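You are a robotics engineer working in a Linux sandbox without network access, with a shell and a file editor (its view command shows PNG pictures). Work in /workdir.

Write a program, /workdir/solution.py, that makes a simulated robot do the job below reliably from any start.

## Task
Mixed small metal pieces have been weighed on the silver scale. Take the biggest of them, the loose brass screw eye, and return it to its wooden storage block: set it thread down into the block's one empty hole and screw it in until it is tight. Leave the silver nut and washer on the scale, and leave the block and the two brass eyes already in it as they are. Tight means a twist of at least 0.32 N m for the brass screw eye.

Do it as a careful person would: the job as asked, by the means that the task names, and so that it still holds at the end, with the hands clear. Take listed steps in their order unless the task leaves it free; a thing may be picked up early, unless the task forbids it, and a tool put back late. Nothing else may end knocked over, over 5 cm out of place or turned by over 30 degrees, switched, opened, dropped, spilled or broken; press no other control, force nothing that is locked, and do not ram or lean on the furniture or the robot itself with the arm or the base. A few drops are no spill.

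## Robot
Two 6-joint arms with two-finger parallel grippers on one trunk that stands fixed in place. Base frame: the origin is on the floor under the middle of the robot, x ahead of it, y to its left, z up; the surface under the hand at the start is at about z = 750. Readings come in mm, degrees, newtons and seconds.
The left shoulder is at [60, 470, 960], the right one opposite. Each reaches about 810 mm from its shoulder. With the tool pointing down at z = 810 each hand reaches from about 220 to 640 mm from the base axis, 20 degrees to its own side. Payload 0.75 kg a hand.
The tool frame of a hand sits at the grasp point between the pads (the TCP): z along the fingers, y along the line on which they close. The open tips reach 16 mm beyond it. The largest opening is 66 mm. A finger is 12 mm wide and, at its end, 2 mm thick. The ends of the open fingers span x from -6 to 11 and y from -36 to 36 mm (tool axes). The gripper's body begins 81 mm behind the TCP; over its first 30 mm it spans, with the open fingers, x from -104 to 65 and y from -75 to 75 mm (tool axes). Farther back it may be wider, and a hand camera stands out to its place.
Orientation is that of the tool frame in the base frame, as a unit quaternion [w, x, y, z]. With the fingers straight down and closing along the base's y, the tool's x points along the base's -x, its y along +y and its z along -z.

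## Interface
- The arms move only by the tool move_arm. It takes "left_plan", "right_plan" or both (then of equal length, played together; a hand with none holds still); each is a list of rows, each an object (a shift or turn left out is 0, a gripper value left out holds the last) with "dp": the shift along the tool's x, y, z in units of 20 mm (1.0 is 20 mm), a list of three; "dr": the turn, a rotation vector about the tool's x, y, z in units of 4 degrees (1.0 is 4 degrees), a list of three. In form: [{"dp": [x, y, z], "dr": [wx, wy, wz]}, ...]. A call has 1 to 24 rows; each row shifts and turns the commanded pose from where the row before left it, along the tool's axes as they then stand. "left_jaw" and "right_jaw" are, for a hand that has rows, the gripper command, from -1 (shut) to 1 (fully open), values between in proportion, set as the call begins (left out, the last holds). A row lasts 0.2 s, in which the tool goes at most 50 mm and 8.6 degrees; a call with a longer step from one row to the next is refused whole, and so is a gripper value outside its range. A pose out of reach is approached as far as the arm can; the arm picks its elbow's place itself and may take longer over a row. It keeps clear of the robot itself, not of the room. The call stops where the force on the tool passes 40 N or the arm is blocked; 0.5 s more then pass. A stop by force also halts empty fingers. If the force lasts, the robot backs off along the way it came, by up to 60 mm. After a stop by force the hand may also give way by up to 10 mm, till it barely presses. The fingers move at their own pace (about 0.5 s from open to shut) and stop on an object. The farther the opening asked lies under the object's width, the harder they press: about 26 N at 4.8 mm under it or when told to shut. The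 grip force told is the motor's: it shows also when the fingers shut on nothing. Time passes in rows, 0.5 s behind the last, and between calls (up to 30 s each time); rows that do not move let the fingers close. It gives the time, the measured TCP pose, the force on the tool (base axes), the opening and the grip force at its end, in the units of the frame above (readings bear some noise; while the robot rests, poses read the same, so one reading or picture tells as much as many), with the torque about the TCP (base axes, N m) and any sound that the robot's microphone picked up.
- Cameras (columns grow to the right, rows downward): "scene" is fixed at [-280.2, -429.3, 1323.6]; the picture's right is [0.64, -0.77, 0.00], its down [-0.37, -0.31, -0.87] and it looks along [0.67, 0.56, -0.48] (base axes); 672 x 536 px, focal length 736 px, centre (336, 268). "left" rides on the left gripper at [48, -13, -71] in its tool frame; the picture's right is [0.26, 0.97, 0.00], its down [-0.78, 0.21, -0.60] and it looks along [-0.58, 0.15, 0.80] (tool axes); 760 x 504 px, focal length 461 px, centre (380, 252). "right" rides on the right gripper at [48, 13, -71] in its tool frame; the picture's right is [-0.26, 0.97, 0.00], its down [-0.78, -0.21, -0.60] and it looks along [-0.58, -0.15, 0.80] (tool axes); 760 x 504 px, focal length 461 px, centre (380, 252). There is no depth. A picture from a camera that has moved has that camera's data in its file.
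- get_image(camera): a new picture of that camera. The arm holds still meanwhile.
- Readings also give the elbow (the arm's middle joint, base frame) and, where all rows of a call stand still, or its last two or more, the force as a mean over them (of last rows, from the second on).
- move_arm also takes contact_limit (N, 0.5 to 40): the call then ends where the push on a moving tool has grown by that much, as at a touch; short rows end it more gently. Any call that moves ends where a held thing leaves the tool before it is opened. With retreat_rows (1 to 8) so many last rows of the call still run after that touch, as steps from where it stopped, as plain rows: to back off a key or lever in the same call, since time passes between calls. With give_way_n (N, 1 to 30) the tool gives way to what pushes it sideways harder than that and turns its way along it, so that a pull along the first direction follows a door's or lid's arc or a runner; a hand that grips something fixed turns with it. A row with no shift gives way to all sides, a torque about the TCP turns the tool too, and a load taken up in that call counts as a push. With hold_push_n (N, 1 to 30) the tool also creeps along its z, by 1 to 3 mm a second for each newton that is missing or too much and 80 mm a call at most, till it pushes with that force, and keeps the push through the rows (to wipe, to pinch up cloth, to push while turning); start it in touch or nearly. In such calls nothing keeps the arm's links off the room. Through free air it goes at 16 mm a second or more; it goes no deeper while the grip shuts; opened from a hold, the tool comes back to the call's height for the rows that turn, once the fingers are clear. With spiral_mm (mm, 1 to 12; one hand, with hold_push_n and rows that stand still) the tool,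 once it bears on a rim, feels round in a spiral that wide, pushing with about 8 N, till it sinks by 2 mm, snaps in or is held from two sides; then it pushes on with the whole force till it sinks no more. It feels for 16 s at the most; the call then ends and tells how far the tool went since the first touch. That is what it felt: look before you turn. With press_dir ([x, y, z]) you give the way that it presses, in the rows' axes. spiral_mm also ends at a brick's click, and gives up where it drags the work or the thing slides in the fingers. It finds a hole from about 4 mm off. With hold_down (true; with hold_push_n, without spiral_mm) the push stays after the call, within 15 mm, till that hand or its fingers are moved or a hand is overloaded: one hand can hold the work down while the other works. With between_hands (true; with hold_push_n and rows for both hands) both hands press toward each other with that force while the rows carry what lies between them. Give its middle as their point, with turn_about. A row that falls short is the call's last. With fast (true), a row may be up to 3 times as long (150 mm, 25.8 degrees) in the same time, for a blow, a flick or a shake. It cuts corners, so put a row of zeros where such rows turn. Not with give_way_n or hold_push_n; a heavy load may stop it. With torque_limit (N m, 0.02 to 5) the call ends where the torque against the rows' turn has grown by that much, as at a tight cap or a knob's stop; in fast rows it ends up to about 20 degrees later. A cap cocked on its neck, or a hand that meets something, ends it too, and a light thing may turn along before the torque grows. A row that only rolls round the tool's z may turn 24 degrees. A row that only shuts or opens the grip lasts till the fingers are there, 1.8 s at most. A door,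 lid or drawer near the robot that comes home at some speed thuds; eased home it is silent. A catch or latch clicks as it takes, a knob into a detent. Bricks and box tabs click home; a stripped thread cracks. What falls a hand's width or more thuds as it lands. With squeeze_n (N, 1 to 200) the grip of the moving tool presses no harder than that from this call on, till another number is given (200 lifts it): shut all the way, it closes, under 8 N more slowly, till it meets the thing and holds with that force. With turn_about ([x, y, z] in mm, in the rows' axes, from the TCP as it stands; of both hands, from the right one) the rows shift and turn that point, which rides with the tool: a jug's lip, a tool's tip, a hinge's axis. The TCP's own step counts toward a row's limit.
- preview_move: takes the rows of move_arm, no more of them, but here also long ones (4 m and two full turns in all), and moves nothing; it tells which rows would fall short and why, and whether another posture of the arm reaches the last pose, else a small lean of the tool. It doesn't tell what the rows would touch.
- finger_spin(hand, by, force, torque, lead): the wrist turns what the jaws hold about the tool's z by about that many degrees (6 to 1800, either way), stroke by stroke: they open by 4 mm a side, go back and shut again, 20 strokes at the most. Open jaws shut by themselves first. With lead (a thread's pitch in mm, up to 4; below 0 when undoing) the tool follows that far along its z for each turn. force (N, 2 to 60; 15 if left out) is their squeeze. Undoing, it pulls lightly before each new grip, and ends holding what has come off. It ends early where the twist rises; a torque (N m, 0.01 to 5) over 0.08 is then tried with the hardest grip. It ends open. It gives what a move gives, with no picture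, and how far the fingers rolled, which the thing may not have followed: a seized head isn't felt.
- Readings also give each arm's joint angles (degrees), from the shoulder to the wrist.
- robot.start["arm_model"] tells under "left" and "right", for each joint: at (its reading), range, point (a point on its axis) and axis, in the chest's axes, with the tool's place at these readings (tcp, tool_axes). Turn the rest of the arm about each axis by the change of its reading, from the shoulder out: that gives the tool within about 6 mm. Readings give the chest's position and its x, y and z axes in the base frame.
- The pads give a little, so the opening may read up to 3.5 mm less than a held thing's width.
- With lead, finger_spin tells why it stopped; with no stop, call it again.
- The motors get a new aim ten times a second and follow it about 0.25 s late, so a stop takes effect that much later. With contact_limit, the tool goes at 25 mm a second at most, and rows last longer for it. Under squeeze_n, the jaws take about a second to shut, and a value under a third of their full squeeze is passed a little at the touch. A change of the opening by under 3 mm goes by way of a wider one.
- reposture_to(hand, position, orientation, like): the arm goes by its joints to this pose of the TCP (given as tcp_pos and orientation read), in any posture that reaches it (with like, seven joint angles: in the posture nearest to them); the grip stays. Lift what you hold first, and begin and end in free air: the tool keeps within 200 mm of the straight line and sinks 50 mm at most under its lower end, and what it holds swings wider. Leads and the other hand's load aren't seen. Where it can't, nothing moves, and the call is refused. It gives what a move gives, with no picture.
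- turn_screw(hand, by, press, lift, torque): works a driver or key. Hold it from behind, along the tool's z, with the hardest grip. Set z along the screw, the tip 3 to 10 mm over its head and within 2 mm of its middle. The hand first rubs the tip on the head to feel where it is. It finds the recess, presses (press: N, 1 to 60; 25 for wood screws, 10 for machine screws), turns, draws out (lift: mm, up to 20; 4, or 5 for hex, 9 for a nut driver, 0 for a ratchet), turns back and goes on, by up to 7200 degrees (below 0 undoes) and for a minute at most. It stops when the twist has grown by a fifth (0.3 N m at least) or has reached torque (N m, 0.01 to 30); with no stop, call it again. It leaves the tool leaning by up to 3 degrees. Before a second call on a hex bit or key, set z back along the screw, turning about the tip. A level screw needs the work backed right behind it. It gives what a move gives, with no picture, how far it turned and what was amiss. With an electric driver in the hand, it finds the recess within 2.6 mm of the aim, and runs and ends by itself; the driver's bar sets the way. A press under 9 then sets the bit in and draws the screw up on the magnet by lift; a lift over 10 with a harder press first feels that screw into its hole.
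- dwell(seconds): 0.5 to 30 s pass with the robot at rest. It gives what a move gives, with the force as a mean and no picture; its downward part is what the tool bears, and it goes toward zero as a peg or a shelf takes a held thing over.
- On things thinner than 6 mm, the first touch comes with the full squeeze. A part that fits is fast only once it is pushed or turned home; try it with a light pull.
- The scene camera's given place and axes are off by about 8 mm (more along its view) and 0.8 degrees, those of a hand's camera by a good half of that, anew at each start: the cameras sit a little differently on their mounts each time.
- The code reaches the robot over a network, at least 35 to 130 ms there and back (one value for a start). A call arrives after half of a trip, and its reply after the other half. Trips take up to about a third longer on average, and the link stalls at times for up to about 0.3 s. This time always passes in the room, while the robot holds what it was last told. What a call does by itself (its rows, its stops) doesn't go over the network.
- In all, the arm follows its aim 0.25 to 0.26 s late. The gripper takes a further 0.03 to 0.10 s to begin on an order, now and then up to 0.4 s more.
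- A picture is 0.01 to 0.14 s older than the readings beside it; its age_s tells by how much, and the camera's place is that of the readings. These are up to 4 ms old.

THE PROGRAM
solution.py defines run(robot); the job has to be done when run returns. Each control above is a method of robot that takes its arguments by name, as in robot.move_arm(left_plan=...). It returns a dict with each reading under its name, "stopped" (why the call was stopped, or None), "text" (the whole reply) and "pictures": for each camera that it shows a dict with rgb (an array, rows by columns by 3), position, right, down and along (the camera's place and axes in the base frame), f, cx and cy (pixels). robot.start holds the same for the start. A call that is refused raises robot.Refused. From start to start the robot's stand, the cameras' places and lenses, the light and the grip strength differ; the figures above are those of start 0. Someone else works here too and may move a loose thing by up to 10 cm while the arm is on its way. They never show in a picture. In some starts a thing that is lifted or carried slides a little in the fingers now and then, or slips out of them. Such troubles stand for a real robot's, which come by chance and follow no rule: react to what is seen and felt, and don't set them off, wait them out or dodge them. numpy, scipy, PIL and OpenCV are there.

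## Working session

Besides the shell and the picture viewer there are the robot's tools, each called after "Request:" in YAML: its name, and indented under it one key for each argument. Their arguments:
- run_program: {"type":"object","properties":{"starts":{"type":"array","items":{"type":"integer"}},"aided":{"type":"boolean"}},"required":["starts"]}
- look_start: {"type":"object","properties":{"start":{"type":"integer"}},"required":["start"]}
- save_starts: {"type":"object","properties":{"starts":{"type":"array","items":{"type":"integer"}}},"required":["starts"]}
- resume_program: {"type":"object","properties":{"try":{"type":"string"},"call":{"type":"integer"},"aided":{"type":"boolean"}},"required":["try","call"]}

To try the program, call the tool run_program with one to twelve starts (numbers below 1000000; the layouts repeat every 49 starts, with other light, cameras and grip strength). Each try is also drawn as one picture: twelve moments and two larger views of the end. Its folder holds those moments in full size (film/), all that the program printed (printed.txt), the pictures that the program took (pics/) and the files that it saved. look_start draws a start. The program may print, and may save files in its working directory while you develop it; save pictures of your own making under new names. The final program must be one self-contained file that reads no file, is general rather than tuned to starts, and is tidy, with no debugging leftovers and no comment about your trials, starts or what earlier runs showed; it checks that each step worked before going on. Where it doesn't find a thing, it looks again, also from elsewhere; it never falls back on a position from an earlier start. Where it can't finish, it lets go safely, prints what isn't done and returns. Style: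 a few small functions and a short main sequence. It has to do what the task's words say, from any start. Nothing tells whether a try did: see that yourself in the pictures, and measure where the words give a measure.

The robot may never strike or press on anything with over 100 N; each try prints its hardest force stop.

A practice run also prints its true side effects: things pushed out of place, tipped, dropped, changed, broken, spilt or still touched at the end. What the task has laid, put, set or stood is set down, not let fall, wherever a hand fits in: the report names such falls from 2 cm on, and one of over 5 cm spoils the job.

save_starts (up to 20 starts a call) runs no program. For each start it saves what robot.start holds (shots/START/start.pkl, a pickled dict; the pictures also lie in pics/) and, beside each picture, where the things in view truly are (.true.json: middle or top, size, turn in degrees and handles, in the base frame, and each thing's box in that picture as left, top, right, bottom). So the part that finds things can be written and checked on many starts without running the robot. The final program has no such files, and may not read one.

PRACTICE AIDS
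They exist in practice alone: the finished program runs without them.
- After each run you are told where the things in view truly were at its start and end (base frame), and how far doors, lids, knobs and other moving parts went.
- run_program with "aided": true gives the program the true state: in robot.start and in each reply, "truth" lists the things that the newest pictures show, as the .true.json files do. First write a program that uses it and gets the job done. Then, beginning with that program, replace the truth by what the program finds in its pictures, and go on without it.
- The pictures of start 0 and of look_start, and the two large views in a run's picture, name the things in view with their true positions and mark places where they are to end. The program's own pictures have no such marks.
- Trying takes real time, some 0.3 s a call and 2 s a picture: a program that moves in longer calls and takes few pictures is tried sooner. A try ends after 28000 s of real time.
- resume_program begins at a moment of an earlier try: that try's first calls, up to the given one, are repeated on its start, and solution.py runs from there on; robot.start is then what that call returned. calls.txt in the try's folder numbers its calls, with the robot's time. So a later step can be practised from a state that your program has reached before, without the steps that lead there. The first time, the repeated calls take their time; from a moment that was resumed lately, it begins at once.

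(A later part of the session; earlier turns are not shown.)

```bash
cd /workdir && cat see.py
```

```text
# ---------------------------------------------------------------- seeing

# Three edges of an open finger near its end (tool axes).
FINGER = np.array([[[13.75, 47.01, -10.0], [8.31, 36.43, 16.0]],
                   [[7.3, 33.36, 17.18], [-2.0, 33.16, 16.86]],
                   [[-2.0, 33.35, 16.0], [-14.99, 36.94, -20.0]]])
# An eye has its origin in the middle of the ring, y through the ring and z toward the tip.
WIRE, RING, FORK, TIP, PITCH, SEATED = 3.0, 13.0, 22.7, 69.0, 3.5, 35.0
# The block has its origin at the empty hole, x toward the two eyes and z up.
BLOCK_TOP, BLOCK_HEIGHT, HOLE, STANDING = np.array([[-40, -35], [160, -35], [160, 35], [-40, 35]]), 45.0, 2.3, (60, 120)


def eye_balls():
    """The eye as a chain of balls: x, y, z and radius."""
    arc = [(RING * np.sin(a), 0, RING * np.cos(a), WIRE) for a in np.radians(np.arange(55, 306, 5))]
    legs = [np.linspace(end, (0, 0, FORK, WIRE), 15)[1:] for end in (arc[0], arc[-1])]
    return np.vstack([arc, *legs, [(0, 0, z, min(WIRE, 0.33 * (TIP - z))) for z in np.arange(FORK + 1, TIP, 1.2)]])


EYE = eye_balls()
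STANDING_EYES = np.vstack([EYE[EYE[:, 2] < 32][:, [1, 0, 2, 3]] * [1, 1, -1, 1] + [x, 0, SEATED, 0] for x in STANDING])


def sample(image, uv):
    return map_coordinates(image, [uv[..., 1] - 0.5, uv[..., 0] - 0.5], order=1, mode='nearest')


def disc(radius):
    return cv2.getStructuringElement(cv2.MORPH_ELLIPSE, (2 * int(radius) + 1,) * 2)


def close(image):
    return cv2.morphologyEx(image, cv2.MORPH_CLOSE, disc(3))


class View:
    """A picture together with the pose of its camera."""

    def __init__(self, picture, p, R):
        self.rgb, self.f, self.centre, self.p, self.R = picture['rgb'], picture['f'], [picture['cx'], picture['cy']], p, R
        self.log = np.log(cv2.GaussianBlur(self.rgb.astype(np.float32), (0, 0), 0.8) + 8)
        self.light = self.log[..., :2].mean(2)
        self.yellow = self.light - self.log[..., 2]
        self.yellow -= np.median(self.yellow[300:][self.light[300:] <= np.percentile(self.light[300:], 30)])
        slope = np.sqrt(sum(cv2.Sobel(self.log, cv2.CV_32F, d, 1 - d) ** 2 for d in (0, 1)).mean(2)) / 8
        rough = cv2.dilate(cv2.erode(close(slope), disc(3)), disc(2))
        self.brass = np.clip(rough / 0.04 - 0.3, 0, 1) * np.clip(close(self.yellow) / 0.25 - 1, 0, 1)

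    def project(self, points, p=None, R=None):
        c = (points - (self.p if p is None else p)) @ (self.R if R is None else R)
        return self.centre + self.f * c[..., :2] / np.maximum(c[..., 2:], 1.0)

    def sees(self, uv):
        return np.all((uv > 4) & (uv < np.array(self.rgb.shape[1::-1]) - 4), axis=-1)

    def flatten(self, feature, p, u, v, reach, size=1.0):
        """The feature on the plane through p along u (columns) and v (rows), in cells of that size."""
        g = np.arange(-reach + size / 2, reach, size)
        uv = (self.project(p + g[None, :, None] * u + g[:, None, None] * v) - 0.5).astype(np.float32)
        return cv2.remap(feature, uv[..., 0], uv[..., 1], cv2.INTER_LINEAR), g


def fit_mount(picture, p0, R0):
    """The camera's pose in tool axes, from the outline of the open fingers, and how far the outline is missed."""
    view = View(picture, p0, R0)
    value = picture['rgb'].max(2).astype(np.float32)
    level = np.log(cv2.GaussianBlur(value, (0, 0), 1.5) + 10)
    shifts = np.stack(np.meshgrid(*[np.arange(-70, 71, 2)] * 2), -1).reshape(-1, 1, 2)
    s, found = np.arange(-8, 8.1, 0.25), []
    for sign in (-1, 1):
        edges = FINGER * [1, sign, 1]
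        ends = view.project(edges)
        uv = np.linspace(ends[:, 0], ends[:, 1], 20)[3:-3].reshape(-1, 2)
        normal = np.tile([unit((b - a)[::-1] * [-sign, sign]) for a, b in ends], (14, 1))
        contrast = sample(level, uv + 4 * normal + shifts) - sample(level, uv - 4 * normal + shifts)
        uv = uv + shifts[np.clip(contrast, -1, 0.8).mean(1).argmax()]
        rise = gaussian_filter1d(sample(value, uv[:, None] + normal[:, None] * s[:, None]), 4, order=1)
        found.append((np.tile(edges, (14, 1, 1)), uv + normal * s[rise.argmax(1), None]))
    edges, uv = (np.concatenate(part) for part in zip(*found))

    def misses(x):
        a, b = view.project(edges, p0 + x[:3], turn(np.radians(x[3:])) @ R0).transpose(1, 0, 2)
        across = (b - a)[:, ::-1] * [1, -1] / np.linalg.norm(b - a, axis=1)[:, None]
        return np.r_[((uv - a) * across).sum(1), x[:3] / 6, x[3:] / 0.4]

    fit = least_squares(misses, np.zeros(6), loss='soft_l1', f_scale=0.7)
    return p0 + fit.x[:3], turn(np.radians(fit.x[3:])) @ R0, np.percentile(np.abs(fit.fun[:-6]), 85)


def covered(points, balls, camera, margin):
    """Which points the balls hide, or stand behind, as seen from the camera."""
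    rays, to_balls = points - camera, balls[:, :3] - camera
    along = rays @ to_balls.T / np.linalg.norm(rays, axis=1)[:, None]
    return np.any((to_balls ** 2).sum(1) - along ** 2 < np.maximum(balls[:, 3] + margin, 0) ** 2, axis=1)


def silhouette(balls, camera):
    """Points and outward normals of the outline of a chain of balls."""
    rays = balls[:, :3] - camera
    rays /= np.linalg.norm(rays, axis=1)[:, None]
    u = np.cross(rays, frame(rays.mean(0), np.array([0.3, 0.5, 0.8]))[:, 0])
    u /= np.linalg.norm(u, axis=1)[:, None]
    normals = np.vstack([u * np.cos(a) + np.cross(rays, u) * np.sin(a) for a in np.radians(np.arange(0, 360, 12))])
    points = np.tile(balls[:, :3], (30, 1)) + normals * np.tile(balls[:, 3:], (30, 1))
    keep = np.flatnonzero(~covered(points, balls, camera, -0.05))
    keep = keep[np.unique(np.round(points[keep] / 1.5), axis=0, return_index=True)[1]]
    return points[keep], normals[keep]


def find_edges(view, feature, points, normals, span, width=1):
    """Looks along each normal for the place where the feature falls; gives it, the normal in the picture and the fall."""
    uv = view.project(points)
    normal = view.project(points + 0.1 * normals) - uv
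    normal /= np.linalg.norm(normal, axis=1)[:, None]
    s = np.arange(-span - 3, span + 3.1, 0.25)
    line = uv[:, None] + normal[:, None] * s[:, None]
    profile = np.mean([sample(feature, line + k * normal[:, None, ::-1] * [1, -1]) for k in np.linspace(-width, width, 3)], 0)
    fall = -16 * gaussian_filter1d(profile, 4, order=1, mode='nearest')
    best = (fall * np.exp(-0.5 * (s / span) ** 2) * (np.abs(s) <= span)).argmax(1)
    uv = uv + normal * s[best, None]
    return uv, normal, fall[np.arange(len(best)), best] * view.sees(uv)


def fit_pose(view, edges_of, pose, sigma, spans):
    """Fits a thing's pose to its edges; sigma tells how far the pose may be off, along and about its own axes.
    Gives the pose, and for each edge point how well it is met."""
    p0, R0 = pose
    moved = lambda x: (p0 + R0 @ x[:3], R0 @ turn(np.radians(x[3:6])))
    x = np.zeros(7)
    for span in spans:
        points, uv, normal, weight, swells = edges_of(*moved(x), span)

        def misses(x):
            p, R = moved(x)
            return ((view.project(p + points @ R.T) - uv) * normal).sum(1) + x[6] * swells

        def costs(x):
            miss = misses(x)
            return np.r_[weight * miss / (1 + (miss / (0.3 * span)) ** 2) ** 0.4, 2 * x / np.r_[sigma, 0.3]]

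        x = least_squares(costs, x, max_nfev=12).x
    return moved(x), np.minimum(weight, 1) * (np.abs(misses(x)) < 1.5), points


def fit_eye(view, pose, sigma, upto=TIP, spans=(10, 6, 4, 3)):
    """The eye's pose and the share of its outline that is seen there."""
    def edges_of(p, R, span):
        points, normals = silhouette(EYE, (view.p - p) @ R)
        points, normals = points[points[:, 2] < upto], normals[points[:, 2] < upto]
        uv, normal, fall = find_edges(view, view.yellow + 0.4 * view.brass, p + points @ R.T, normals @ R.T, span)
        return points, uv, normal, np.clip(fall / 0.2 - 0.2, 0, 1), 1.0

    pose, met, _ = fit_pose(view, edges_of, pose, sigma, spans)
    return pose, met.mean()


def eye_pattern(degrees, upto):
    """The eye from above in cells of 1 mm, turned by that much: plus on the wire and minus beside it."""
    wire, beside = np.zeros((2, 400, 400), np.float32)
    for x, _, z, r in EYE[EYE[:, 2] < upto]:
        at = np.round(200 + 4 * rot(Z, degrees)[:2, :2] @ [z - (upto - 16) / 2, x]).astype(int).tolist()
        cv2.circle(wire, at, int(4 * r), 1, -1)
        cv2.circle(beside, at, int(4 * r) + 22, 1, -1)
    beside -= wire
    return 16 * cv2.resize(wire / wire.sum() - beside / beside.sum(), (100, 100), interpolation=cv2.INTER_AREA)


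def search_eye(view, pose, reach, angles=range(0, 360, 8), upto=TIP):
    """Looks for the eye in the plane of a ring with that pose. Gives the best pose and the share of its outline seen."""
    middle, R = (upto - 16) / 2, pose[1]
    p = pose[0] + middle * R[:, 2]
    flat, _ = view.flatten(view.brass, p, R[:, 2], R[:, 0], reach + 50)
    scores = np.array([cv2.matchTemplate(flat, eye_pattern(a, upto), cv2.TM_CCORR) for a in angles])
    best, fits = scores.max(0), []
    for _ in range(3):
        column, row = cv2.minMaxLoc(best)[3]
        cv2.circle(best, (column, row), 20, -1, -1)
        turned = R @ rot(Y, angles[scores[:, row, column].argmax()])
        guess = p + (column - reach) * R[:, 2] + (row - reach) * R[:, 0] - middle * turned[:, 2], turned
        fits.append(fit_eye(view, guess, (8, 8, 8, 5, 8, 5), upto))
        if fits[-1][1] > 0.8:
            break
    return max(fits, key=lambda fit: fit[1])


def search_held_eye(view, p, R):
    """Looks for the eye between the pads of a hand with that pose, where it may have slid and swung:
    first for the ring, then for the shank. Gives its pose and the weaker of the two scores."""
    def fall(feature, points, normals):
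        inside, outside = (sample(feature, view.project(points + k * normals)) for k in (-0.7, 0.7))
        return (inside - outside).mean(-1)

    camera = (view.p - p) @ R
    points, normals = silhouette(EYE, camera)
    ring = (points[:, 2] < 12) & (normals[:, 1] * np.sign(camera[1]) < 0.6)
    places = p + np.mgrid[-2:2.1, -1:1.1:0.5, -7:16].reshape(3, -1).T @ R.T
    rings = fall(view.brass + np.clip(view.yellow, 0, 1.3), places[:, None] + points[ring] @ R.T, normals[ring] @ R.T) / 2
    p, found = places[rings.argmax()], []
    for angle in np.arange(-9, 42, 0.7):
        points, normals = silhouette(EYE[EYE[:, 2] > 45], (view.p - p) @ R @ rot(Y, angle))
        end = (normals[:, 0] > 0.6) & (points[:, 2] > 54)
        for askew in np.arange(-5, 5.1, 0.4):
            turned = R @ rot(X, askew) @ rot(Y, angle)
            parts = [fall(view.brass, p + points[part] @ turned.T, normals[part] @ turned.T) for part in (end, points[:, 2] > 48)]
            found.append((np.mean(parts), turned))
    shank, R = max(found, key=lambda item: item[0])
    return (p, R), min(rings.max(), shank)


def block_rim():
    """Points along the rim of the block's top, and normals that point inward."""
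    corners = np.c_[BLOCK_TOP, np.zeros(4)]
    sides = [np.linspace(a, b, int(np.linalg.norm(b - a) / 2.5))[2:-2] for a, b in zip(corners, np.roll(corners, -1, 0))]
    return np.vstack(sides), np.vstack([np.tile(np.cross(Z, unit(side[-1] - side[0])), (len(side), 1)) for side in sides])


def fit_block(view, pose, sigma, spans, held=None):
    """The block's pose from its rim, its two eyes and the hole; and the share of each that is seen."""
    ring = np.array([rot(Z, a)[:, 0] for a in range(0, 360, 15)])
    fingers = ((view.yellow < 0.35) & (view.light < 4.4)).astype(np.uint8)
    clear = 1 - cv2.dilate(cv2.morphologyEx(fingers, cv2.MORPH_OPEN, disc(13)), disc(10))
    parts = []

    def edges_of(p, R, span):
        camera = (view.p - p) @ R
        parts.clear()
        for (points, normals), feature, full, most, width, swells in (
                (block_rim(), view.yellow - 0.5 * view.light, 0.08, 1, 3, 0),
                (silhouette(STANDING_EYES, camera), view.yellow, 0.4, 0.5, 1, 1),
                ((HOLE * ring, ring), -view.light, 0.25, 2, 0, 0)):
            world = p + points @ R.T
            uv = view.project(world)
            shown = view.sees(uv) & (sample(clear, uv) > 0.5)
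            if held is not None:
                shown &= ~covered(world, held, view.p, 1.2)
            if not swells:
                shown &= ~covered(points, STANDING_EYES, camera, 2.0)
            uv, normal, fall = find_edges(view, feature, world[shown], normals[shown] @ R.T, span, width)
            weight = np.clip(fall / full - 0.2, 0, most)
            parts.append((points[shown], uv, normal, weight, np.full(len(uv), swells)))
        return [np.concatenate(part) for part in zip(*parts)]

    pose, met, _ = fit_pose(view, edges_of, pose, sigma, spans)
    return pose, [(part > 0.3).sum() for part in np.split(met, np.cumsum([len(part[0]) for part in parts])[:-1])]


def search_block(view, p, reach):
    """Looks for a dark spot with two brass rings in a row beside it. Gives the block's rough pose and a score."""
    flat, g = view.flatten(view.light, p, X, Y, reach, 0.5)
    around = cv2.erode(cv2.GaussianBlur(flat, (0, 0), 1), disc(10) - np.pad(disc(7), 3))
    spots = cv2.GaussianBlur(around - cv2.GaussianBlur(flat, (0, 0), 1.7), (0, 0), 1)
    brass = cv2.GaussianBlur(view.brass, (0, 0), 4)
    found = [(0, p, np.eye(3))]
    for _ in range(6):
        _, depth, _, (column, row) = cv2.minMaxLoc(spots)
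        cv2.circle(spots, (column, row), 20, -1, -1)
        hole = p + [g[column], g[row], 0]
        for R in [rot(Z, a) for a in range(0, 360, 2)] * (depth > 0.2):
            for stretch in (0.92, 1.0, 1.08):
                uv = view.project(hole + STANDING_EYES[:, :3] * [stretch, 1, 1] @ R.T)
                found.append((np.sqrt(sample(brass, uv) * view.sees(uv) + 1e-6).mean(), hole, R))
    score, *pose = max(found, key=lambda item: item[0])
    return pose, score
```

```bash
cd /workdir && cat job.py; echo ------; cat dbg.py; echo ------; cat exp15.py; echo -----; cat lg.py; cat chk.py
```

```text
# ---------------------------------------------------------------- doing

TABLE, FINGERTIP, NECK = 750.0, 17.0, 35.0
TRAVEL = TABLE + 185
GLANCE = DOWN @ rot(Y, 24)


class Hand(Arm):
    """An arm with its camera, whose mount is taken from the picture that shows the open fingers best."""

    def __init__(self, robot, side):
        super().__init__(robot, side)
        self.outward, self.mount = (Y if side == 'left' else -Y), (None, None, np.inf)
        self.calibrate(robot.start['pictures'][side])

    def calibrate(self, picture):
        axes = Rotation.from_matrix(np.column_stack([picture[k] for k in ('right', 'down', 'along')])).as_matrix()
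        mount = fit_mount(picture, (picture['position'] - self.p) @ self.told, self.told.T @ axes)
        self.mount = min(self.mount, mount, key=lambda item: item[2])

    def look(self):
        picture = self.robot.get_image(camera=self.side)['pictures'][self.side]
        if self.width > 65 and self.mount[2] > 0.35:
            self.calibrate(picture)
        return View(picture, self.p + self.R @ self.mount[0], self.R @ self.mount[1])

    def look_at(self, point, R, distance):
        """Looks at a point through the part of the picture that the fingers leave free."""
        self.go(point - R @ (self.mount[0] + self.mount[1] @ unit([0, -0.27, 1]) * distance), R, 6)
        return self.look()

    def holds(self):
        return 2.5 < self.width < 9

    def park(self):
        self.rise(TRAVEL)
        self.move((330 * X + 290 * self.outward + (TRAVEL + 40) * Z, DOWN))


def scan(hand):
    """Views of the hand's side of the table, each with the point that it is aimed at."""
    hand.rise(TRAVEL)
    for x, y, distance in ((330, 150, 360), (330, 20, 300), (330, 290, 300), (250, 150, 260), (420, 150, 260)):
        point = x * X + y * hand.outward + TABLE * Z
        yield hand.look_at(point, GLANCE, distance), point


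def find_eye(hand):
    """The pose of the loose eye if it lies on this hand's side."""
    for view, point in scan(hand):
        for height in (12, BLOCK_HEIGHT):
            eye, share = search_eye(view, (point + height * Z, frame(X, Y)), 200)
            if share > 0.65:
                return eye
    return None


def neck_grip(eye):
    """The hand's pose with its fingertips on the ground on both sides of the lying eye's neck."""
    p, R = eye
    G = frame(-Z, -R[:, 2])
    return p + NECK * R[:, 2] - 2.5 * G[:, 0] + (FINGERTIP - WIRE) * Z, G


def pick(hand, eye):
    """Takes the lying eye by its neck, closing in look by look."""
    for up, back, reach in ((90, 55, 110), (45, 45, 40), (20, 27, 15)):
        p, G = neck_grip(eye)
        hand.go(p + up * Z + back * G[:, 0], G, 3)
        eye, share = search_eye(hand.look(), (eye[0], frame(eye[1][:, 2] * [1, 1, 0], eye[1][:, 0] * [1, 1, 0])), reach)
        if share < 0.62:
            raise Trouble('the loose eye is not where it was seen')
    p, G = neck_grip(eye)
    hand.jaws(20)
    hand.go(p + 7 * Z, G)
    hand.move((p - 3 * Z, G), step=4, touching=True)
    hand.move((hand.p + 0.8 * Z, G), touching=True)
    hand.jaws(0)
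    hand.move((hand.p + 40 * Z, G), step=12)
    if not hand.holds():
        raise Trouble('the fingers missed the eye')


def hand_over(giver, taker):
    """The giver shows the ring, sloping up toward the taker, who pinches it flat from behind."""
    along, across = unit(giver.outward - Z), unit(giver.outward + Z)
    eye = 330 * X + 120 * giver.outward + (TABLE + 95) * Z, frame(along, X)
    G = frame(-across, -along)
    giver.rise(eye[0][2] + 20)
    giver.go(eye[0] + NECK * along - 2.5 * G[:, 0] + (FINGERTIP - WIRE) * across, G, 3)
    taker.move((eye[0] - 110 * along + 30 * across, frame(along, across)))
    for back, up in ((45, 15), (25, 0)):
        along, across = eye[1][:, 2], eye[1][:, 1] * np.sign(eye[1][2, 1])
        taker.go(eye[0] - back * along + up * across, frame(along, across), 2)
        eye, share = search_eye(taker.look(), eye, 25, range(-16, 17, 4), upto=28)
        if share < 0.7:
            raise Trouble('the ring is not seen in the other hand')
    p, R = eye
    G = frame(R[:, 2], -R[:, 0] * np.sign(R[0, 0])) @ rot(Y, -6)
    taker.move((p - 45 * G[:, 2], taker.R), (p - 45 * G[:, 2], G))
    taker.go(p - 22 * G[:, 2], G, 2)
    taker.jaws(30)
    taker.go(p, G, step=10)
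    taker.jaws(0)
    if not taker.holds():
        raise Trouble('the ring was missed at the hand-over')
    giver.jaws(33)
    giver.move((giver.p + giver.R @ [20, 0, -40], giver.R), step=15)
    giver.jaws(66)
    giver.park()


def find_block(hand, hint=None):
    """The block's pose from a close look; the hand is levelled by its top."""
    hand.rise(TRAVEL)
    hand.lean = np.eye(3)
    views = scan(hand)
    for _ in range(12):
        if hint is None:
            view, point = next(views, (None, None))
            if view is None:
                break
            guess, score = search_block(view, point + BLOCK_HEIGHT * Z, 250)
            hint = guess if score > 0.55 else None
            continue
        hand.go(hint[0] + hint[1] @ [30, 0, 0] - 35 * X + 140 * Z, DOWN, 4)
        view = hand.look()
        guess, score = search_block(view, hint[0], 160)
        if score > 0.55:
            block, (rim, rings, hole) = fit_block(view, guess, (15, 15, 15, 5, 5, 5), (20, 12, 8, 5, 3, 3))
            if rim > 60 and rings > 120:
                hand.lean = turn(swing(block[1][:, 2], Z))
                return hand.p + hand.lean @ (block[0] - hand.p), hand.lean @ block[1]
        hint = guess if score > 0.55 and np.linalg.norm(guess[0] - hint[0]) > 20 else None
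    raise Trouble('the block is not found')


def rolled(degrees):
    """The hand upright, that far into a stroke."""
    return DOWN @ rot(Z, degrees - 105)


def track_block(view, block, eye, tilt=0.3, hole_points=0):
    """The block's pose near its last one, seen past the eye with that pose."""
    balls = np.c_[eye[0] + EYE[:, :3] @ eye[1].T, EYE[:, 3]]
    guess = block[0], frame(Z, block[1][:, 0])
    block, (rim, rings, hole) = fit_block(view, guess, (6, 6, 4, tilt, tilt, 4), (24, 12, 8, 5, 3, 3), balls)
    if rim + rings / 3 < 30 or hole < hole_points:
        raise Trouble('the block is not where it was seen')
    return block


def line_up(hand, block):
    """Holds the eye upright with its tip close beside the hole. Gives the block's pose and the eye's in tool axes."""
    hand.go(block[0] + (TIP + 35) * Z + rolled(0) @ [-10, 8, 0], rolled(0), 3)
    for _ in range(6):
        view = hand.look()
        eye, score = search_held_eye(view, hand.p, hand.R)
        if score < 0.35:
            raise Trouble('the tip is not seen beyond the fingers')
        block = track_block(view, block, eye, hole_points=10)
        held = (eye[0] - hand.p) @ hand.R, hand.R.T @ eye[1]
        R, tip = turn(swing(rolled(0) @ held[1][:, 2], -Z)) @ rolled(0), held[0] + TIP * held[1][:, 2]
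        p = block[0] - R @ (tip + 15 * unit(tip - hand.mount[0]) - 9 * Y)
        if np.linalg.norm(p - hand.p) < 5 and eye[1][2, 2] < -np.cos(np.radians(3)):
            return block, held
        hand.go(p, R, 1.5, step=10)
    raise Trouble('the tip does not settle over the hole')


def start_thread(hand, block):
    """Sets the tip on the hole and gives half a turn, with a light pull halfway to try the thread."""
    block, held = line_up(hand, block)
    hole, R, tip = block[0], hand.R, held[0] + TIP * held[1][:, 2]
    sight = R @ unit(tip - hand.mount[0])
    hand.go(hole - R @ tip - 10 * sight, R, 0.7, step=4)
    aside = np.zeros(3)
    for depth in np.arange(-7, 12, 2.0):
        p = hole - R @ tip + depth * sight
        hand.move((p - aside, R), step=2, touching=True)
        reached = p + sight * (hand.p[2] - p[2]) / sight[2]
        if reached[2] - p[2] > 2.2:
            break
        aside += 0.7 * (hand.p - reached)
    tip = R.T @ (hole - reached)

    def poses(angles, lift):
        return [(hole - rot(-Z, a) @ R @ tip + (lift - PITCH * a / 360) * Z, rot(-Z, a) @ R) for a in angles]

    try:
        hand.move(*poses(range(0, 91, 15), -2.5), touching=True)
        (p, halfway), = poses([90], 0)
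        places = []
        for shift in ([0, 0, 0], [3, 5, 6]):
            before = hand.p
            hand.move((p + shift, halfway), step=3, touching=True)
            eye = hand.p + hand.R @ held[0], hand.R @ held[1]
            block = track_block(hand.look(), (block[0] + len(places) * (hand.p - before), block[1]), eye, 1.0)
            places.append(block[0] - hand.p)
        if np.linalg.norm(places[1] - places[0]) > 3.5:
            raise Trouble('the thread did not take')
        hand.move(*poses([90], 0), step=3, touching=True)
        hand.move(*poses(range(90, 181, 15), 0), touching=True)
    except Trouble:
        hand.move(*poses(range(90, -61, -15), 1), touching=True)
        raise
    return hole, block[1]


def inspect(hand, block, height, roll):
    """Lets go of the ring, whose plane is at that roll, and looks at its face. Gives the block's pose and the ring's height."""
    hand.jaws(46)
    p = block[0] + height * Z
    hand.move((p, rolled(roll)), (p + rolled(roll - 90) @ [10, 0, -25], rolled(roll - 90)))
    view = hand.look()
    block = track_block(view, block, (p, rolled(roll)))
    eye, share = fit_eye(view, (block[0] + height * Z, rolled(roll)), (2, 2, 3, 0.5, 0.5, 5), upto=30)
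    if share < 0.5:
        raise Trouble('the eye is not seen standing in the hole')
    return block, eye[0][2] - block[0][2]


def grip_ring(hand, p):
    hand.move((np.r_[p[:2], hand.p[2] - 10], rolled(0)))
    hand.go(p, rolled(0), 0.8, step=10)
    hand.jaws(0)
    if not hand.holds():
        raise Trouble('the fingers missed the ring')


def run_down(hand, block):
    """Turns the eye in by half turns until it is about to seat."""
    height = TIP - PITCH / 2
    while True:
        block, seen = inspect(hand, block, height, 180)
        height = min(height, seen + 1)
        if height < SEATED + 0.9 * PITCH:
            return block, height
        p = block[0] + height * Z
        grip_ring(hand, p)
        hand.move(*[(p - PITCH * a / 360 * Z, rolled(a)) for a in (90, 180)], touching=True)
        height -= PITCH / 2


def tighten(hand, block, height, press=25.0):
    """Turns on with the fingertips pressing the block down, until the ring's twist pries the pads apart."""
    for _ in range(5):
        p = block[0] + FINGERTIP * Z
        grip_ring(hand, p + 3 * Z)
        shut, roll = hand.width, 0
        hand.move((p - Z, rolled(0)), step=1, touching=True, press=press)
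        while roll < 180 or (hand.torque[2] > 0.3 and roll < 205):
            roll += 3 if hand.torque[2] > 0.3 else 6
            hand.move((p - Z, rolled(roll)), touching=True, press=press)
            if hand.width > shut + 2.5:
                break
        tight = hand.width > shut + 2.5
        hand.move((p + Z, rolled(roll - 12 * tight)), step=1, touching=True)
        block, height = inspect(hand, block, height, roll)
        if tight:
            return
------


import pickle, time
np.set_printoptions(linewidth=220, suppress=True, precision=2)
_print=print; _out=open('dbg.txt','w'); N=[0]; TR=[None]
def print(*a): _print('|',*a,file=_out,flush=True)
def say(*a): _print(*a,file=_out,flush=True)
def short(r):
    return [(t['name'][:5],[int(c) for c in t['centre']],t.get('yaw'),t.get('tilt')) for t in r.get('truth') or [] if 'block' in t['name'] or ('brass' in t['name'] and not (t['centre'][2]==804 and t['tilt']==0 and False))]
class Spy:
    def __init__(s,robot): s.r=robot; s.start=robot.start; s.Refused=robot.Refused
    def get_image(s,**k):
        r=s.r.get_image(**k); s.pic=r['pictures'][k['camera']]; TR[0]=r.get('truth'); s.t=short(r); return r
    def move_arm(s,**k):
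        r=s.r.move_arm(**k); s.last=r
        if r['stopped']: say('STOPPED',r['stopped'],r['text'][:300])
        snd=[l for l in r['text'].split('\n') if 'ound' in l or 'heard' in l]
        if snd: say('SOUND',snd)
        return r
_look=Hand.look
def look(self):
    v=_look(self); N[0]+=1
    pickle.dump(dict(pic=self.robot.pic,p=self.p,told=self.told,lean=self.lean,width=self.width,truth=TR[0],side=self.side,mount=self.mount),open(f'v{N[0]}.pkl','wb'))
    say(f'v{N[0]}',self.side[0],self.p,'w',self.width,'m',round(self.mount[2],2),self.robot.t)
    return v
Hand.look=look
def show(x):
    if isinstance(x,(tuple,list)) and len(x)==2 and np.shape(x[1])==(3,3): return f'[{x[0]} z{x[1][:,2]} x{x[1][:,0]}]'
    if isinstance(x,(tuple,list)): return '('+', '.join(show(i) for i in x)+')'
    if isinstance(x,(float,np.floating)): return f'{x:.2f}'
    return str(x)
def spy(name):
    f=globals()[name]
    def g(*a,**k):
        r=f(*a,**k); say('   ',name,show(r)); return r
    globals()[name]=g
for n in ('search_eye','search_held_eye','search_block','fit_block','inspect'): spy(n)
_move=Arm.move
def move(self,*poses,**k):
    try: _move(self,*poses,**k)
    finally:
        p,R=poses[-1]
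        if k.get('touching') or VERB[0]: say('     ',self.side[0],'T' if k.get('touching') else 'm',k.get('press',''),np.round(p,1),'err',self.p-p,np.degrees(rotvec(self.R@R.T)).round(1),'F',self.force,'tz',self.torque[2],'w',self.width,'q6',round(np.degrees(self.q[5])))
Arm.move=move; VERB=[0]
_jaws=Arm.jaws
def jaws(self,o):
    try: _jaws(self,o)
    finally:
        if o==0: say('      shut',self.side[0],self.width,self.p,self.force)
Arm.jaws=jaws
------
def run(robot):
    robot=Spy(robot)
    L,A=Hand(robot,'left'),Hand(robot,'right')
    try:
        block=find_block(A)
        eye=find_eye(L); pick(L,eye); hand_over(L,A)
        block=find_block(A,block)
        block=start_thread(A,block)
        block,h=run_down(A,block)
        tighten(A,block,h)
        A.park()
    except Trouble as t: print(t)
-----
import sys,re,glob
d=sorted(glob.glob('runs/'+sys.argv[1]+'*'))[-1] if len(sys.argv)>1 else sorted(glob.glob('runs/*'))[-1]
for l in open(d+'/dbg.txt'):
    l=l.rstrip()
    l=re.sub(r"\('brass', \[\d+, -?\d+, 80[45]\], -?[\d.]+, 0\),? ?",'',l) if len(sys.argv)<3 else l
    l=l.replace("'test ', ",'B').replace("'brass', ",'E'); l=re.sub(r' +',' ',l).replace('[ ','[').replace(' ]',']')
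    print(l)
import symtable,builtins,sys
src=open(sys.argv[1] if len(sys.argv)>1 else 'solution.py').read()
top=symtable.symtable(src,'s','exec'); g={s.get_name() for s in top.get_symbols() if s.is_assigned() or s.is_imported() or s.is_namespace()}
used=set()
def walk(t):
    for s in t.get_symbols():
        if s.is_referenced() and (s.is_global() or t is top):
            used.add(s.get_name())
            if s.get_name() not in g and not hasattr(builtins,s.get_name()): print('UNDEFINED',s.get_name(),'in',t.get_name())
    for c in t.get_children(): walk(c)
walk(top)
if len(sys.argv)>1: print('unused',g-used-{'run'})
```

```bash
cd /workdir && ls runs | tail -5; python3 lg.py 026 | tail -130 | cut -c1-170 | sed -e 's/ err / e/' | awk '{print}' | tail -125
```

```text
022_start4
023_start5
024_start5
025_start6
026_start6
 r T 25.0 [306.8 -62.2 813.2] e[-0.46 -0.85 1.28] [-0.7 -0.7 1.8] F [-1.7 1.3 22.4] tz 0.31 w 4.6 q6 9
 r T 25.0 [306.8 -62.2 813.2] e[-0.46 -0.85 1.28] [-0.5 -0.6 1.7] F [1.4 5.2 24.9] tz 0.36 w 4.6 q6 12
 r T 25.0 [306.8 -62.2 813.2] e[-0.56 -0.85 1.28] [-0.6 -0.6 1.6] F [-6.7 -5.8 18.6] tz 0.24 w 4.6 q6 15
 r T 25.0 [306.8 -62.2 813.2] e[-0.46 -0.85 1.28] [-0.6 -0.6 1.9] F [2.9 8.7 25.4] tz 0.36 w 4.6 q6 21
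 r T 25.0 [306.8 -62.2 813.2] e[-0.46 -0.85 1.28] [-0.5 -0.7 2.] F [3.7 11.5 25.2] tz 0.4 w 4.6 q6 24
 r T 25.0 [306.8 -62.2 813.2] e[-0.46 -0.85 1.28] [-0.6 -0.7 1.8] F [2.7 7.2 24.6] tz 0.42 w 4.6 q6 27
 r T 25.0 [306.8 -62.2 813.2] e[-0.56 -0.85 1.28] [-0.6 -0.6 1.9] F [-3.5 -1.4 20.5] tz 0.37 w 4.6 q6 30
 r T 25.0 [306.8 -62.2 813.2] e[-0.46 -0.85 1.28] [-0.5 -0.6 2.1] F [3. 9.4 24.6] tz 0.41 w 4.6 q6 33
 r T 25.0 [306.8 -62.2 813.2] e[-0.56 -0.85 1.28] [-0.6 -0.7 1.8] F [-6.6 -5.5 19.8] tz 0.31 w 4.6 q6 36
 r T 25.0 [306.8 -62.2 813.2] e[-0.46 -0.85 1.28] [-0.5 -0.8 1.9] F [2.7 6.9 24.6] tz 0.39 w 4.6 q6 39
 r T 25.0 [306.8 -62.2 813.2] e[-0.46 -0.85 1.28] [-0.5 -0.6 1.7] F [1.4 5.2 23.3] tz 0.39 w 4.6 q6 42
 r T 25.0 [306.8 -62.2 813.2] e[-0.56 -0.95 1.38] [-0.5 -0.7 2.] F [-6.4 -7.3 18.6] tz 0.33 w 4.6 q6 45
 r T 25.0 [306.8 -62.2 813.2] e[-0.46 -0.85 1.28] [-0.6 -0.6 1.9] F [2. 6.1 24.4] tz 0.42 w 4.6 q6 48
 r T 25.0 [306.8 -62.2 813.2] e[-0.46 -0.85 1.38] [-0.5 -0.7 2.] F [-1. 2.4 22.7] tz 0.38 w 4.6 q6 51
 r T 25.0 [306.8 -62.2 813.2] e[-0.46 -0.95 1.38] [-0.6 -0.6 2.2] F [-6.8 -5.3 19.1] tz 0.38 w 4.6 q6 54
 r T 25.0 [306.8 -62.2 813.2] e[-0.46 -0.85 1.28] [-0.5 -0.6 2.2] F [1. 3.6 24.9] tz 0.49 w 4.6 q6 57
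 r T 25.0 [306.8 -62.2 813.2] e[-0.46 -0.85 1.38] [-0.7 -0.7 2.] F [-5.7 -5.9 19.9] tz 0.35 w 4.6 q6 60
 r T 25.0 [306.8 -62.2 813.2] e[-0.36 -0.85 1.28] [-0.6 -0.7 2.2] F [3.9 10.4 24.8] tz 0.5 w 4.6 q6 63
 r T 25.0 [306.8 -62.2 813.2] e[-0.36 -0.85 1.38] [-0.5 -0.6 2.] F [-5.4 -5.9 19.5] tz 0.25 w 4.6 q6 66
 r T 25.0 [306.8 -62.2 813.2] e[-0.36 -0.75 1.38] [-0.5 -0.7 1.9] F [-3.6 -3.6 21.] tz 0.3 w 4.7 q6 72
 r T 25.0 [306.8 -62.2 813.2] e[-0.26 -0.75 1.38] [-0.5 -0.6 1.8] F [-3.9 -3.4 20.] tz 0.32 w 4.7 q6 78
 r T 25.0 [306.8 -62.2 813.2] e[-0.16 -0.65 1.38] [-0.6 -0.6 2.] F [2.5 8.9 25.7] tz 0.36 w 4.7 q6 81
 r T 25.0 [306.8 -62.2 813.2] e[-0.16 -0.75 1.38] [-0.5 -0.6 1.7] F [-5.7 -6. 18.6] tz 0.27 w 4.7 q6 84
 r T 25.0 [306.8 -62.2 813.2] e[-0.06 -0.65 1.38] [-0.5 -0.8 1.6] F [-5.1 -3.9 20.2] tz 0.31 w 4.7 q6 90
 r T 25.0 [306.8 -62.2 813.2] e[-0.06 -0.75 1.38] [-0.5 -0.7 1.5] F [-6.7 -7.2 18.7] tz 0.2 w 4.7 q6 93
 r T 25.0 [306.8 -62.2 813.2] e[0.04 -0.65 1.48] [-0.5 -0.7 1.6] F [-1.6 2.3 21.3] tz 0.24 w 4.7 q6 99
 r T 25.0 [306.8 -62.2 813.2] e[0.04 -1.05 1.28] [-0.5 -0.7 1.8] F [0.2 3.9 21.9] tz 0.26 w 4.7 q6 105
 r T 25.0 [306.8 -62.2 813.2] e[0.14 -1.05 1.28] [-0.5 -0.7 1.7] F [-0.6 -0.1 21.] tz 0.32 w 4.7 q6 111
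 r T 25.0 [306.8 -62.2 813.2] e[0.14 -1.05 1.28] [-0.5 -0.7 1.7] F [-3.6 -2.4 19.9] tz 0.3 w 5.2 q6 114
 r T 25.0 [306.8 -62.2 813.2] e[0.24 -1.15 1.28] [-0.5 -0.8 1.7] F [-1. 1.1 20.5] tz 0.32 w 5.2 q6 120
 r T 25.0 [306.8 -62.2 813.2] e[0.34 -1.15 1.18] [-0.5 -0.7 1.9] F [1.1 6.5 22.2] tz 0.46 w 5.2 q6 123
 r T 25.0 [306.8 -62.2 813.2] e[0.44 -1.15 1.18] [-0.5 -0.6 2.] F [1.9 4.3 23.1] tz 0.38 w 5.2 q6 126
 r T 25.0 [306.8 -62.2 813.2] e[0.44 -1.25 1.18] [-0.6 -0.7 1.5] F [-2.2 -2.2 20.8] tz 0.3 w 5.2 q6 129
 r T [306.8 -62.2 815.2] e[0.54 -0.45 0.78] [-0.2 -0.2 0.5] F [-4.8 -6.3 -9.] tz 0.09 w 5.1 q6 130
v32 r [295.1 -66.8 858.7] w 45.6 m 0.2 [(B[307, -120, 772], -92.0, 0), (E[309, -60, 806], -153.0, 0),]
 fit_block ([[306.43 -63.43 797.26] z[0. 0. 1.] x[-0.04 -1. 0.]], (74, 130, 0))
 inspect ([[306.43 -63.43 797.26] z[0. 0. 1.] x[-0.04 -1. 0.]], 35.65)
 shut r 5.2 [306.4 -63.3 817.1] [5.9 11.3 -1.9]
 r T 25.0 [306.4 -63.4 813.3] e[0.17 -0.67 1.34] [-0.5 -0.4 0.7] F [4.9 12.7 33.5] tz 0.0 w 5.2 q6 -50
 r T 25.0 [306.4 -63.4 813.3] e[-0.03 -0.87 1.44] [-0.6 -0.6 0.9] F [1.8 5.1 21.8] tz 0.14 w 5.1 q6 -44
 r T 25.0 [306.4 -63.4 813.3] e[-0.13 -0.97 1.44] [-0.7 -0.5 1.3] F [-4.8 -3. 18.3] tz 0.21 w 5.1 q6 -39
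 r T 25.0 [306.4 -63.4 813.3] e[-0.13 -0.97 1.34] [-0.7 -0.6 1.5] F [-4.8 -3.7 19.1] tz 0.22 w 5.1 q6 -33
 r T 25.0 [306.4 -63.4 813.3] e[-0.03 -1.07 1.34] [-0.8 -0.6 1.8] F [2.2 8.4 24.2] tz 0.37 w 5.1 q6 -27
 r T 25.0 [306.4 -63.4 813.3] e[-0.03 -1.07 1.34] [-0.7 -0.6 1.9] F [5.3 12. 25.1] tz 0.43 w 5.1 q6 -24
 r T 25.0 [306.4 -63.4 813.3] e[-0.03 -1.17 1.34] [-0.7 -0.6 2.] F [3.6 11.1 24.7] tz 0.43 w 5.1 q6 -21
 r T 25.0 [306.4 -63.4 813.3] e[-0.03 -1.17 1.44] [-0.6 -0.5 2.1] F [3.6 8.2 23.1] tz 0.36 w 5.1 q6 -18
 r T 25.0 [306.4 -63.4 813.3] e[-0.13 -1.47 1.34] [-0.6 -0.6 1.7] F [1.4 6.4 23.4] tz 0.32 w 5.1 q6 -15
 r T 25.0 [306.4 -63.4 813.3] e[-0.13 -1.57 1.44] [-0.6 -0.5 2.1] F [-4.2 -1.2 19.5] tz 0.38 w 5.1 q6 -13
 r T 25.0 [306.4 -63.4 813.3] e[-0.13 -1.57 1.44] [-0.6 -0.6 1.8] F [1.1 5.3 22.9] tz 0.34 w 5.1 q6 -9
 r T 25.0 [306.4 -63.4 813.3] e[-0.13 -1.67 1.34] [-0.7 -0.6 1.9] F [2.2 6.8 22.7] tz 0.36 w 5.2 q6 -6
 r T 25.0 [306.4 -63.4 813.3] e[-0.23 -1.67 1.44] [-0.6 -0.6 1.7] F [3.1 6.4 23.7] tz 0.35 w 5.1 q6 -3
 r T 25.0 [306.4 -63.4 813.3] e[-0.23 -1.67 1.44] [-0.7 -0.6 1.4] F [0.4 4.5 23.] tz 0.23 w 5.2 q6 0
 r T 25.0 [306.4 -63.4 813.3] e[-0.33 -1.77 1.44] [-0.7 -0.6 1.4] F [0.7 3.2 22.] tz 0.28 w 5.2 q6 6
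 r T 25.0 [306.4 -63.4 813.3] e[-0.33 -1.77 1.44] [-0.8 -0.6 1.8] F [2.4 8.4 22.8] tz 0.37 w 5.2 q6 12
 r T 25.0 [306.4 -63.4 813.3] e[-0.33 -1.77 1.44] [-0.7 -0.6 2.1] F [4.9 11.1 24.4] tz 0.41 w 5.2 q6 15
 r T 25.0 [306.4 -63.4 813.3] e[-0.33 -1.77 1.44] [-0.6 -0.5 2.1] F [4.3 10.7 23.8] tz 0.35 w 5.1 q6 18
 r T 25.0 [306.4 -63.4 813.3] e[-0.43 -1.77 1.44] [-0.6 -0.6 1.8] F [2.2 8.4 22.2] tz 0.42 w 5.1 q6 21
 r T 25.0 [306.4 -63.4 813.3] e[-0.43 -1.87 1.44] [-0.7 -0.6 1.7] F [-7. -6.2 17.9] tz 0.29 w 5.1 q6 24
 r T 25.0 [306.4 -63.4 813.3] e[-0.53 -1.87 1.44] [-0.6 -0.6 1.5] F [-4.3 -2.8 19.3] tz 0.27 w 5.2 q6 30
 r T 25.0 [306.4 -63.4 813.3] e[-0.53 -1.87 1.44] [-0.6 -0.5 1.8] F [-1.1 3. 21.3] tz 0.35 w 5.1 q6 36
 r T 25.0 [306.4 -63.4 813.3] e[-0.53 -1.77 1.44] [-0.6 -0.6 1.8] F [2.8 6.9 23.4] tz 0.37 w 5.1 q6 39
 r T 25.0 [306.4 -63.4 813.3] e[-0.53 -1.77 1.44] [-0.6 -0.6 2.] F [2.7 7.5 23.5] tz 0.42 w 5.1 q6 42
 r T 25.0 [306.4 -63.4 813.3] e[-0.53 -1.77 1.44] [-0.6 -0.6 2.2] F [4. 10.2 25.] tz 0.49 w 5.1 q6 44
 r T 25.0 [306.4 -63.4 813.3] e[-0.63 -1.87 1.54] [-0.7 -0.5 1.7] F [-5.3 -5.7 19.] tz 0.36 w 5.1 q6 48
 r T 25.0 [306.4 -63.4 813.3] e[-0.53 -1.77 1.44] [-0.6 -0.6 1.7] F [2. 7.3 23.9] tz 0.36 w 5.1 q6 51
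 r T 25.0 [306.4 -63.4 813.3] e[-0.63 -1.87 1.44] [-0.7 -0.6 2.1] F [-2.9 -1. 22.2] tz 0.33 w 5.1 q6 54
 r T 25.0 [306.4 -63.4 813.3] e[-0.63 -1.87 1.54] [-0.6 -0.6 1.7] F [-6.4 -5.9 18.1] tz 0.39 w 5.1 q6 57
 r T 25.0 [306.4 -63.4 813.3] e[-0.53 -1.77 1.44] [-0.7 -0.7 2.2] F [2.8 6.4 24.2] tz 0.39 w 5.1 q6 60
 r T 25.0 [306.4 -63.4 813.3] e[-0.63 -1.87 1.54] [-0.7 -0.6 2.] F [-6. -5.2 17.6] tz 0.36 w 5.1 q6 63
 r T 25.0 [306.4 -63.4 813.3] e[-0.53 -1.77 1.44] [-0.6 -0.6 1.9] F [1.8 6.6 22.5] tz 0.44 w 5.2 q6 66
 r T 25.0 [306.4 -63.4 813.3] e[-0.43 -1.77 1.44] [-0.6 -0.5 2.2] F [4.9 10.8 23.7] tz 0.44 w 5.2 q6 68
 r T 25.0 [306.4 -63.4 813.3] e[-0.53 -1.77 1.54] [-0.6 -0.5 1.9] F [-6.3 -5. 18.2] tz 0.31 w 5.2 q6 72
 r T 25.0 [306.4 -63.4 813.3] e[-0.43 -1.77 1.54] [-0.5 -0.6 2.] F [1.1 5.5 21.7] tz 0.41 w 5.2 q6 75
 r T 25.0 [306.4 -63.4 813.3] e[-0.43 -1.77 1.54] [-0.6 -0.6 1.6] F [-6.4 -5.8 18.8] tz 0.34 w 5.2 q6 78
 r T 25.0 [306.4 -63.4 813.3] e[-0.43 -1.77 1.54] [-0.6 -0.6 1.9] F [-6. -6.8 17.9] tz 0.3 w 5.2 q6 81
 r T 25.0 [306.4 -63.4 813.3] e[-0.33 -1.67 1.54] [-0.7 -0.6 1.8] F [-4.3 -3.1 19.4] tz 0.35 w 5.2 q6 87
 r T 25.0 [306.4 -63.4 813.3] e[-0.23 -1.67 1.54] [-0.6 -0.6 2.1] F [3.7 9.2 24.4] tz 0.47 w 5.3 q6 90
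 r T 25.0 [306.4 -63.4 813.3] e[-0.23 -1.67 1.54] [-0.7 -0.6 1.7] F [-5.7 -6. 18.1] tz 0.26 w 5.3 q6 93
 r T 25.0 [306.4 -63.4 813.3] e[-0.23 -1.67 1.54] [-0.6 -0.6 1.7] F [-5.5 -3.7 18.5] tz 0.28 w 5.2 q6 99
 r T 25.0 [306.4 -63.4 813.3] e[-0.13 -1.57 1.64] [-0.6 -0.7 1.7] F [-5.5 -4.7 18.7] tz 0.22 w 5.2 q6 105
 r T 25.0 [306.4 -63.4 813.3] e[-0.03 -1.57 1.64] [-0.7 -0.6 1.6] F [-5.7 -6.2 18.6] tz 0.22 w 5.2 q6 111
 r T 25.0 [306.4 -63.4 813.3] e[0.07 -1.47 1.54] [-0.6 -0.6 1.8] F [1.1 4.4 21.8] tz 0.37 w 5.3 q6 117
 r T 25.0 [306.4 -63.4 813.3] e[0.17 -1.47 1.54] [-0.7 -0.6 2.1] F [3.4 7.2 23.7] tz 0.38 w 5.2 q6 120
 r T 25.0 [306.4 -63.4 813.3] e[0.17 -1.57 1.64] [-0.6 -0.6 1.7] F [-7.4 -6.6 18.2] tz 0.3 w 5.2 q6 123
 r T 25.0 [306.4 -63.4 813.3] e[0.37 -1.57 1.54] [-0.7 -0.6 1.9] F [2.9 9.3 23.7] tz 0.34 w 5.2 q6 129
 r T 25.0 [306.4 -63.4 813.3] e[0.37 -1.57 1.54] [-0.7 -0.7 2.4] F [2.2 7.7 24.] tz 0.49 w 5.2 q6 131
 r T 25.0 [306.4 -63.4 813.3] e[0.57 -1.67 1.44] [-0.6 -0.5 2.6] F [-3.6 -3.1 18.9] tz 0.51 w 5.2 q6 134
 r T 25.0 [306.4 -63.4 813.3] e[0.57 -1.77 1.54] [-0.7 -0.6 2.1] F [-5.3 -6.7 17.7] tz 0.44 w 5.3 q6 137
 r T 25.0 [306.4 -63.4 813.3] e[0.77 -1.77 1.44] [-0.7 -0.7 3.] F [4.5 10.8 24.] tz 0.69 w 5.5 q6 140
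 r T 25.0 [306.4 -63.4 813.3] e[0.77 -1.87 1.44] [-0.7 -0.7 3.2] F [7.9 13.9 24.9] tz 0.71 w 5.6 q6 142
 r T 25.0 [306.4 -63.4 813.3] e[-0.23 -2.77 1.24] [-0.9 -0.4 2.8] F [-1.1 -1.1 22.2] tz 0.72 w 5.6 q6 146
 r T 25.0 [306.4 -63.4 813.3] e[-0.13 -2.87 1.24] [-0.9 -0.5 3.6] F [1.3 2.2 22.8] tz 0.86 w 5.4 q6 148
 r T 25.0 [306.4 -63.4 813.3] e[-0.63 -3.17 1.34] [-1. -0.4 3.3] F [-1. -1.3 24.1] tz 0.81 w 5.8 q6 151
 r T 25.0 [306.4 -63.4 813.3] e[-0.63 -3.27 1.34] [-1. -0.3 4.] F [1.9 4.4 23.6] tz 0.91 w 6.0 q6 154
 r T [306.4 -63.4 815.3] e[-0.33 -1.77 0.84] [-0.5 0. 0.7] F [-3.2 -6.1 -1.4] tz 0.17 w 5.2 q6 156
v33 r [296.7 -62.9 857.4] w 45.9 m 0.2 [(B[296, -122, 772], -101.0, 0),]
 fit_block ([[305.07 -66.17 797.38] z[0. -0. 1.] x[-0.2 -0.98 -0.]], (66, 82, 1))
 inspect ([[305.07 -66.17 797.38] z[0. -0. 1.] x[-0.2 -0.98 -0.]], 35.02)
 shut r 5.4 [304.7 -65.3 817.7] [1.5 2.5 -2.]
 r T 25.0 [305.1 -66.2 813.4] e[-0.77 0.67 1.12] [-0. -0.6 0.1] F [2.5 8.5 31.7] tz 0.0 w 4.9 q6 -50
 r T 25.0 [305.1 -66.2 813.4] e[-0.87 0.37 1.22] [-0.2 -0.6 1.4] F [-5.8 -5.3 17.5] tz 0.1 w 4.8 q6 -45
 r T 25.0 [305.1 -66.2 813.4] e[-0.87 -0.23 1.12] [-0.4 -0.5 1.3] F [-4.9 -3.6 19.1] tz 0.11 w 4.8 q6 -39
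 r T 25.0 [305.1 -66.2 813.4] e[-0.87 -0.53 1.02] [-0.4 -0.7 1.] F [0. 4.1 23.3] tz 0.15 w 4.8 q6 -32
 r T 25.0 [305.1 -66.2 813.4] e[-0.87 -0.73 1.02] [-0.5 -0.7 2.3] F [1.6 6.9 25.1] tz 0.49 w 4.9 q6 -27
 r T 25.0 [305.1 -66.2 813.4] e[-0.67 -0.73 1.22] [-0.5 -0.6 3.2] F [0.2 2.6 23.3] tz 0.72 w 5.2 q6 -26
 r T 25.0 [305.1 -66.2 813.4] e[-0.67 -0.83 1.32] [-0.5 -0.7 3.9] F [-0.2 0.9 24.2] tz 0.83 w 5.5 q6 -23
 r T 25.0 [305.1 -66.2 813.4] e[-0.67 -0.93 1.32] [-0.4 -0.7 3.8] F [1. 1.2 23.6] tz 0.81 w 5.8 q6 -20
 r T 25.0 [305.1 -66.2 813.4] e[-0.57 -1.03 1.22] [-0.5 -0.7 4.] F [1.4 2.3 25.1] tz 0.9 w 6.2 q6 -17
 r T 25.0 [305.1 -66.2 813.4] e[-0.47 -1.13 1.22] [-0.5 -0.8 4.1] F [3.6 6.4 23.] tz 0.95 w 6.1 q6 -14
 r T 25.0 [305.1 -66.2 813.4] e[-0.47 -1.23 1.22] [-0.6 -0.8 4.] F [4.7 7.8 24.9] tz 0.96 w 6.2 q6 -11
 r T 25.0 [305.1 -66.2 813.4] e[-0.57 -1.23 1.02] [-0.7 -0.8 4.2] F [-0.5 0.7 23.2] tz 0.93 w 6.7 q6 -8
 r T 25.0 [305.1 -66.2 813.4] e[-1.17 -1.33 1.12] [-0.7 -0.6 3.7] F [-2.7 -1.3 22.2] tz 0.87 w 6.8 q6 -5
 r T 25.0 [305.1 -66.2 813.4] e[-1.57 -1.03 1.12] [-0.7 -0.8 4.6] F [-0.2 2. 22.] tz 1.0 w 7.0 q6 -3
 r T 25.0 [305.1 -66.2 813.4] e[-1.67 -0.93 1.02] [-0.8 -0.9 4.8] F [-3.8 -2.4 20.3] tz 0.99 w 7.5 q6 0
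 r T 25.0 [305.1 -66.2 813.4] e[-1.87 -0.83 1.02] [-0.9 -0.8 5.2] F [-2.4 -1.6 21.9] tz 1.1 w 7.3 q6 3
 r T 25.0 [305.1 -66.2 813.4] e[-1.77 -0.83 1.02] [-0.8 -1. 4.9] F [-1.1 2.1 22.8] tz 1.03 w 7.4 q6 6
 r T 25.0 [305.1 -66.2 813.4] e[-1.67 -0.83 1.02] [-0.9 -1. 4.7] F [2.3 7.7 23.1] tz 1.11 w 7.7 q6 10
 r T 25.0 [305.1 -66.2 813.4] e[-1.67 -0.63 1.12] [-0.8 -1. 4.9] F [0. 3.7 22.] tz 1.03 w 7.8 q6 12
 r T 25.0 [305.1 -66.2 813.4] e[-2.27 -0.83 1.12] [-0.8 -0.7 3.9] F [-4.9 -3.4 21.6] tz 0.78 w 7.6 q6 16
 r T 25.0 [305.1 -66.2 813.4] e[-2.37 -0.73 1.12] [-0.8 -0.7 5.1] F [-2.5 1. 20.7] tz 1.07 w 7.5 q6 18
 r T 25.0 [305.1 -66.2 813.4] e[-2.07 -0.83 1.12] [-0.8 -0.9 5.2] F [-1.7 0. 21.1] tz 1.07 w 8.0 q6 21
 r T [305.1 -66.2 815.4] e[-2.27 0.57 0.62] [-0. 0.1 -0.3] F [-3.9 -3.6 -3.2] tz -0.06 w 5.0 q6 13
v34 r [308.1 -74.7 859.1] w 45.8 m 0.2 [(B[267, -107, 772], -130.0, 0),]
 fit_block ([[308.95 -68.84 798.6] z[0. 0. 1.] x[-0.29 -0.96 0.]], (10, 0, 0))
| the block is not where it was seen
```

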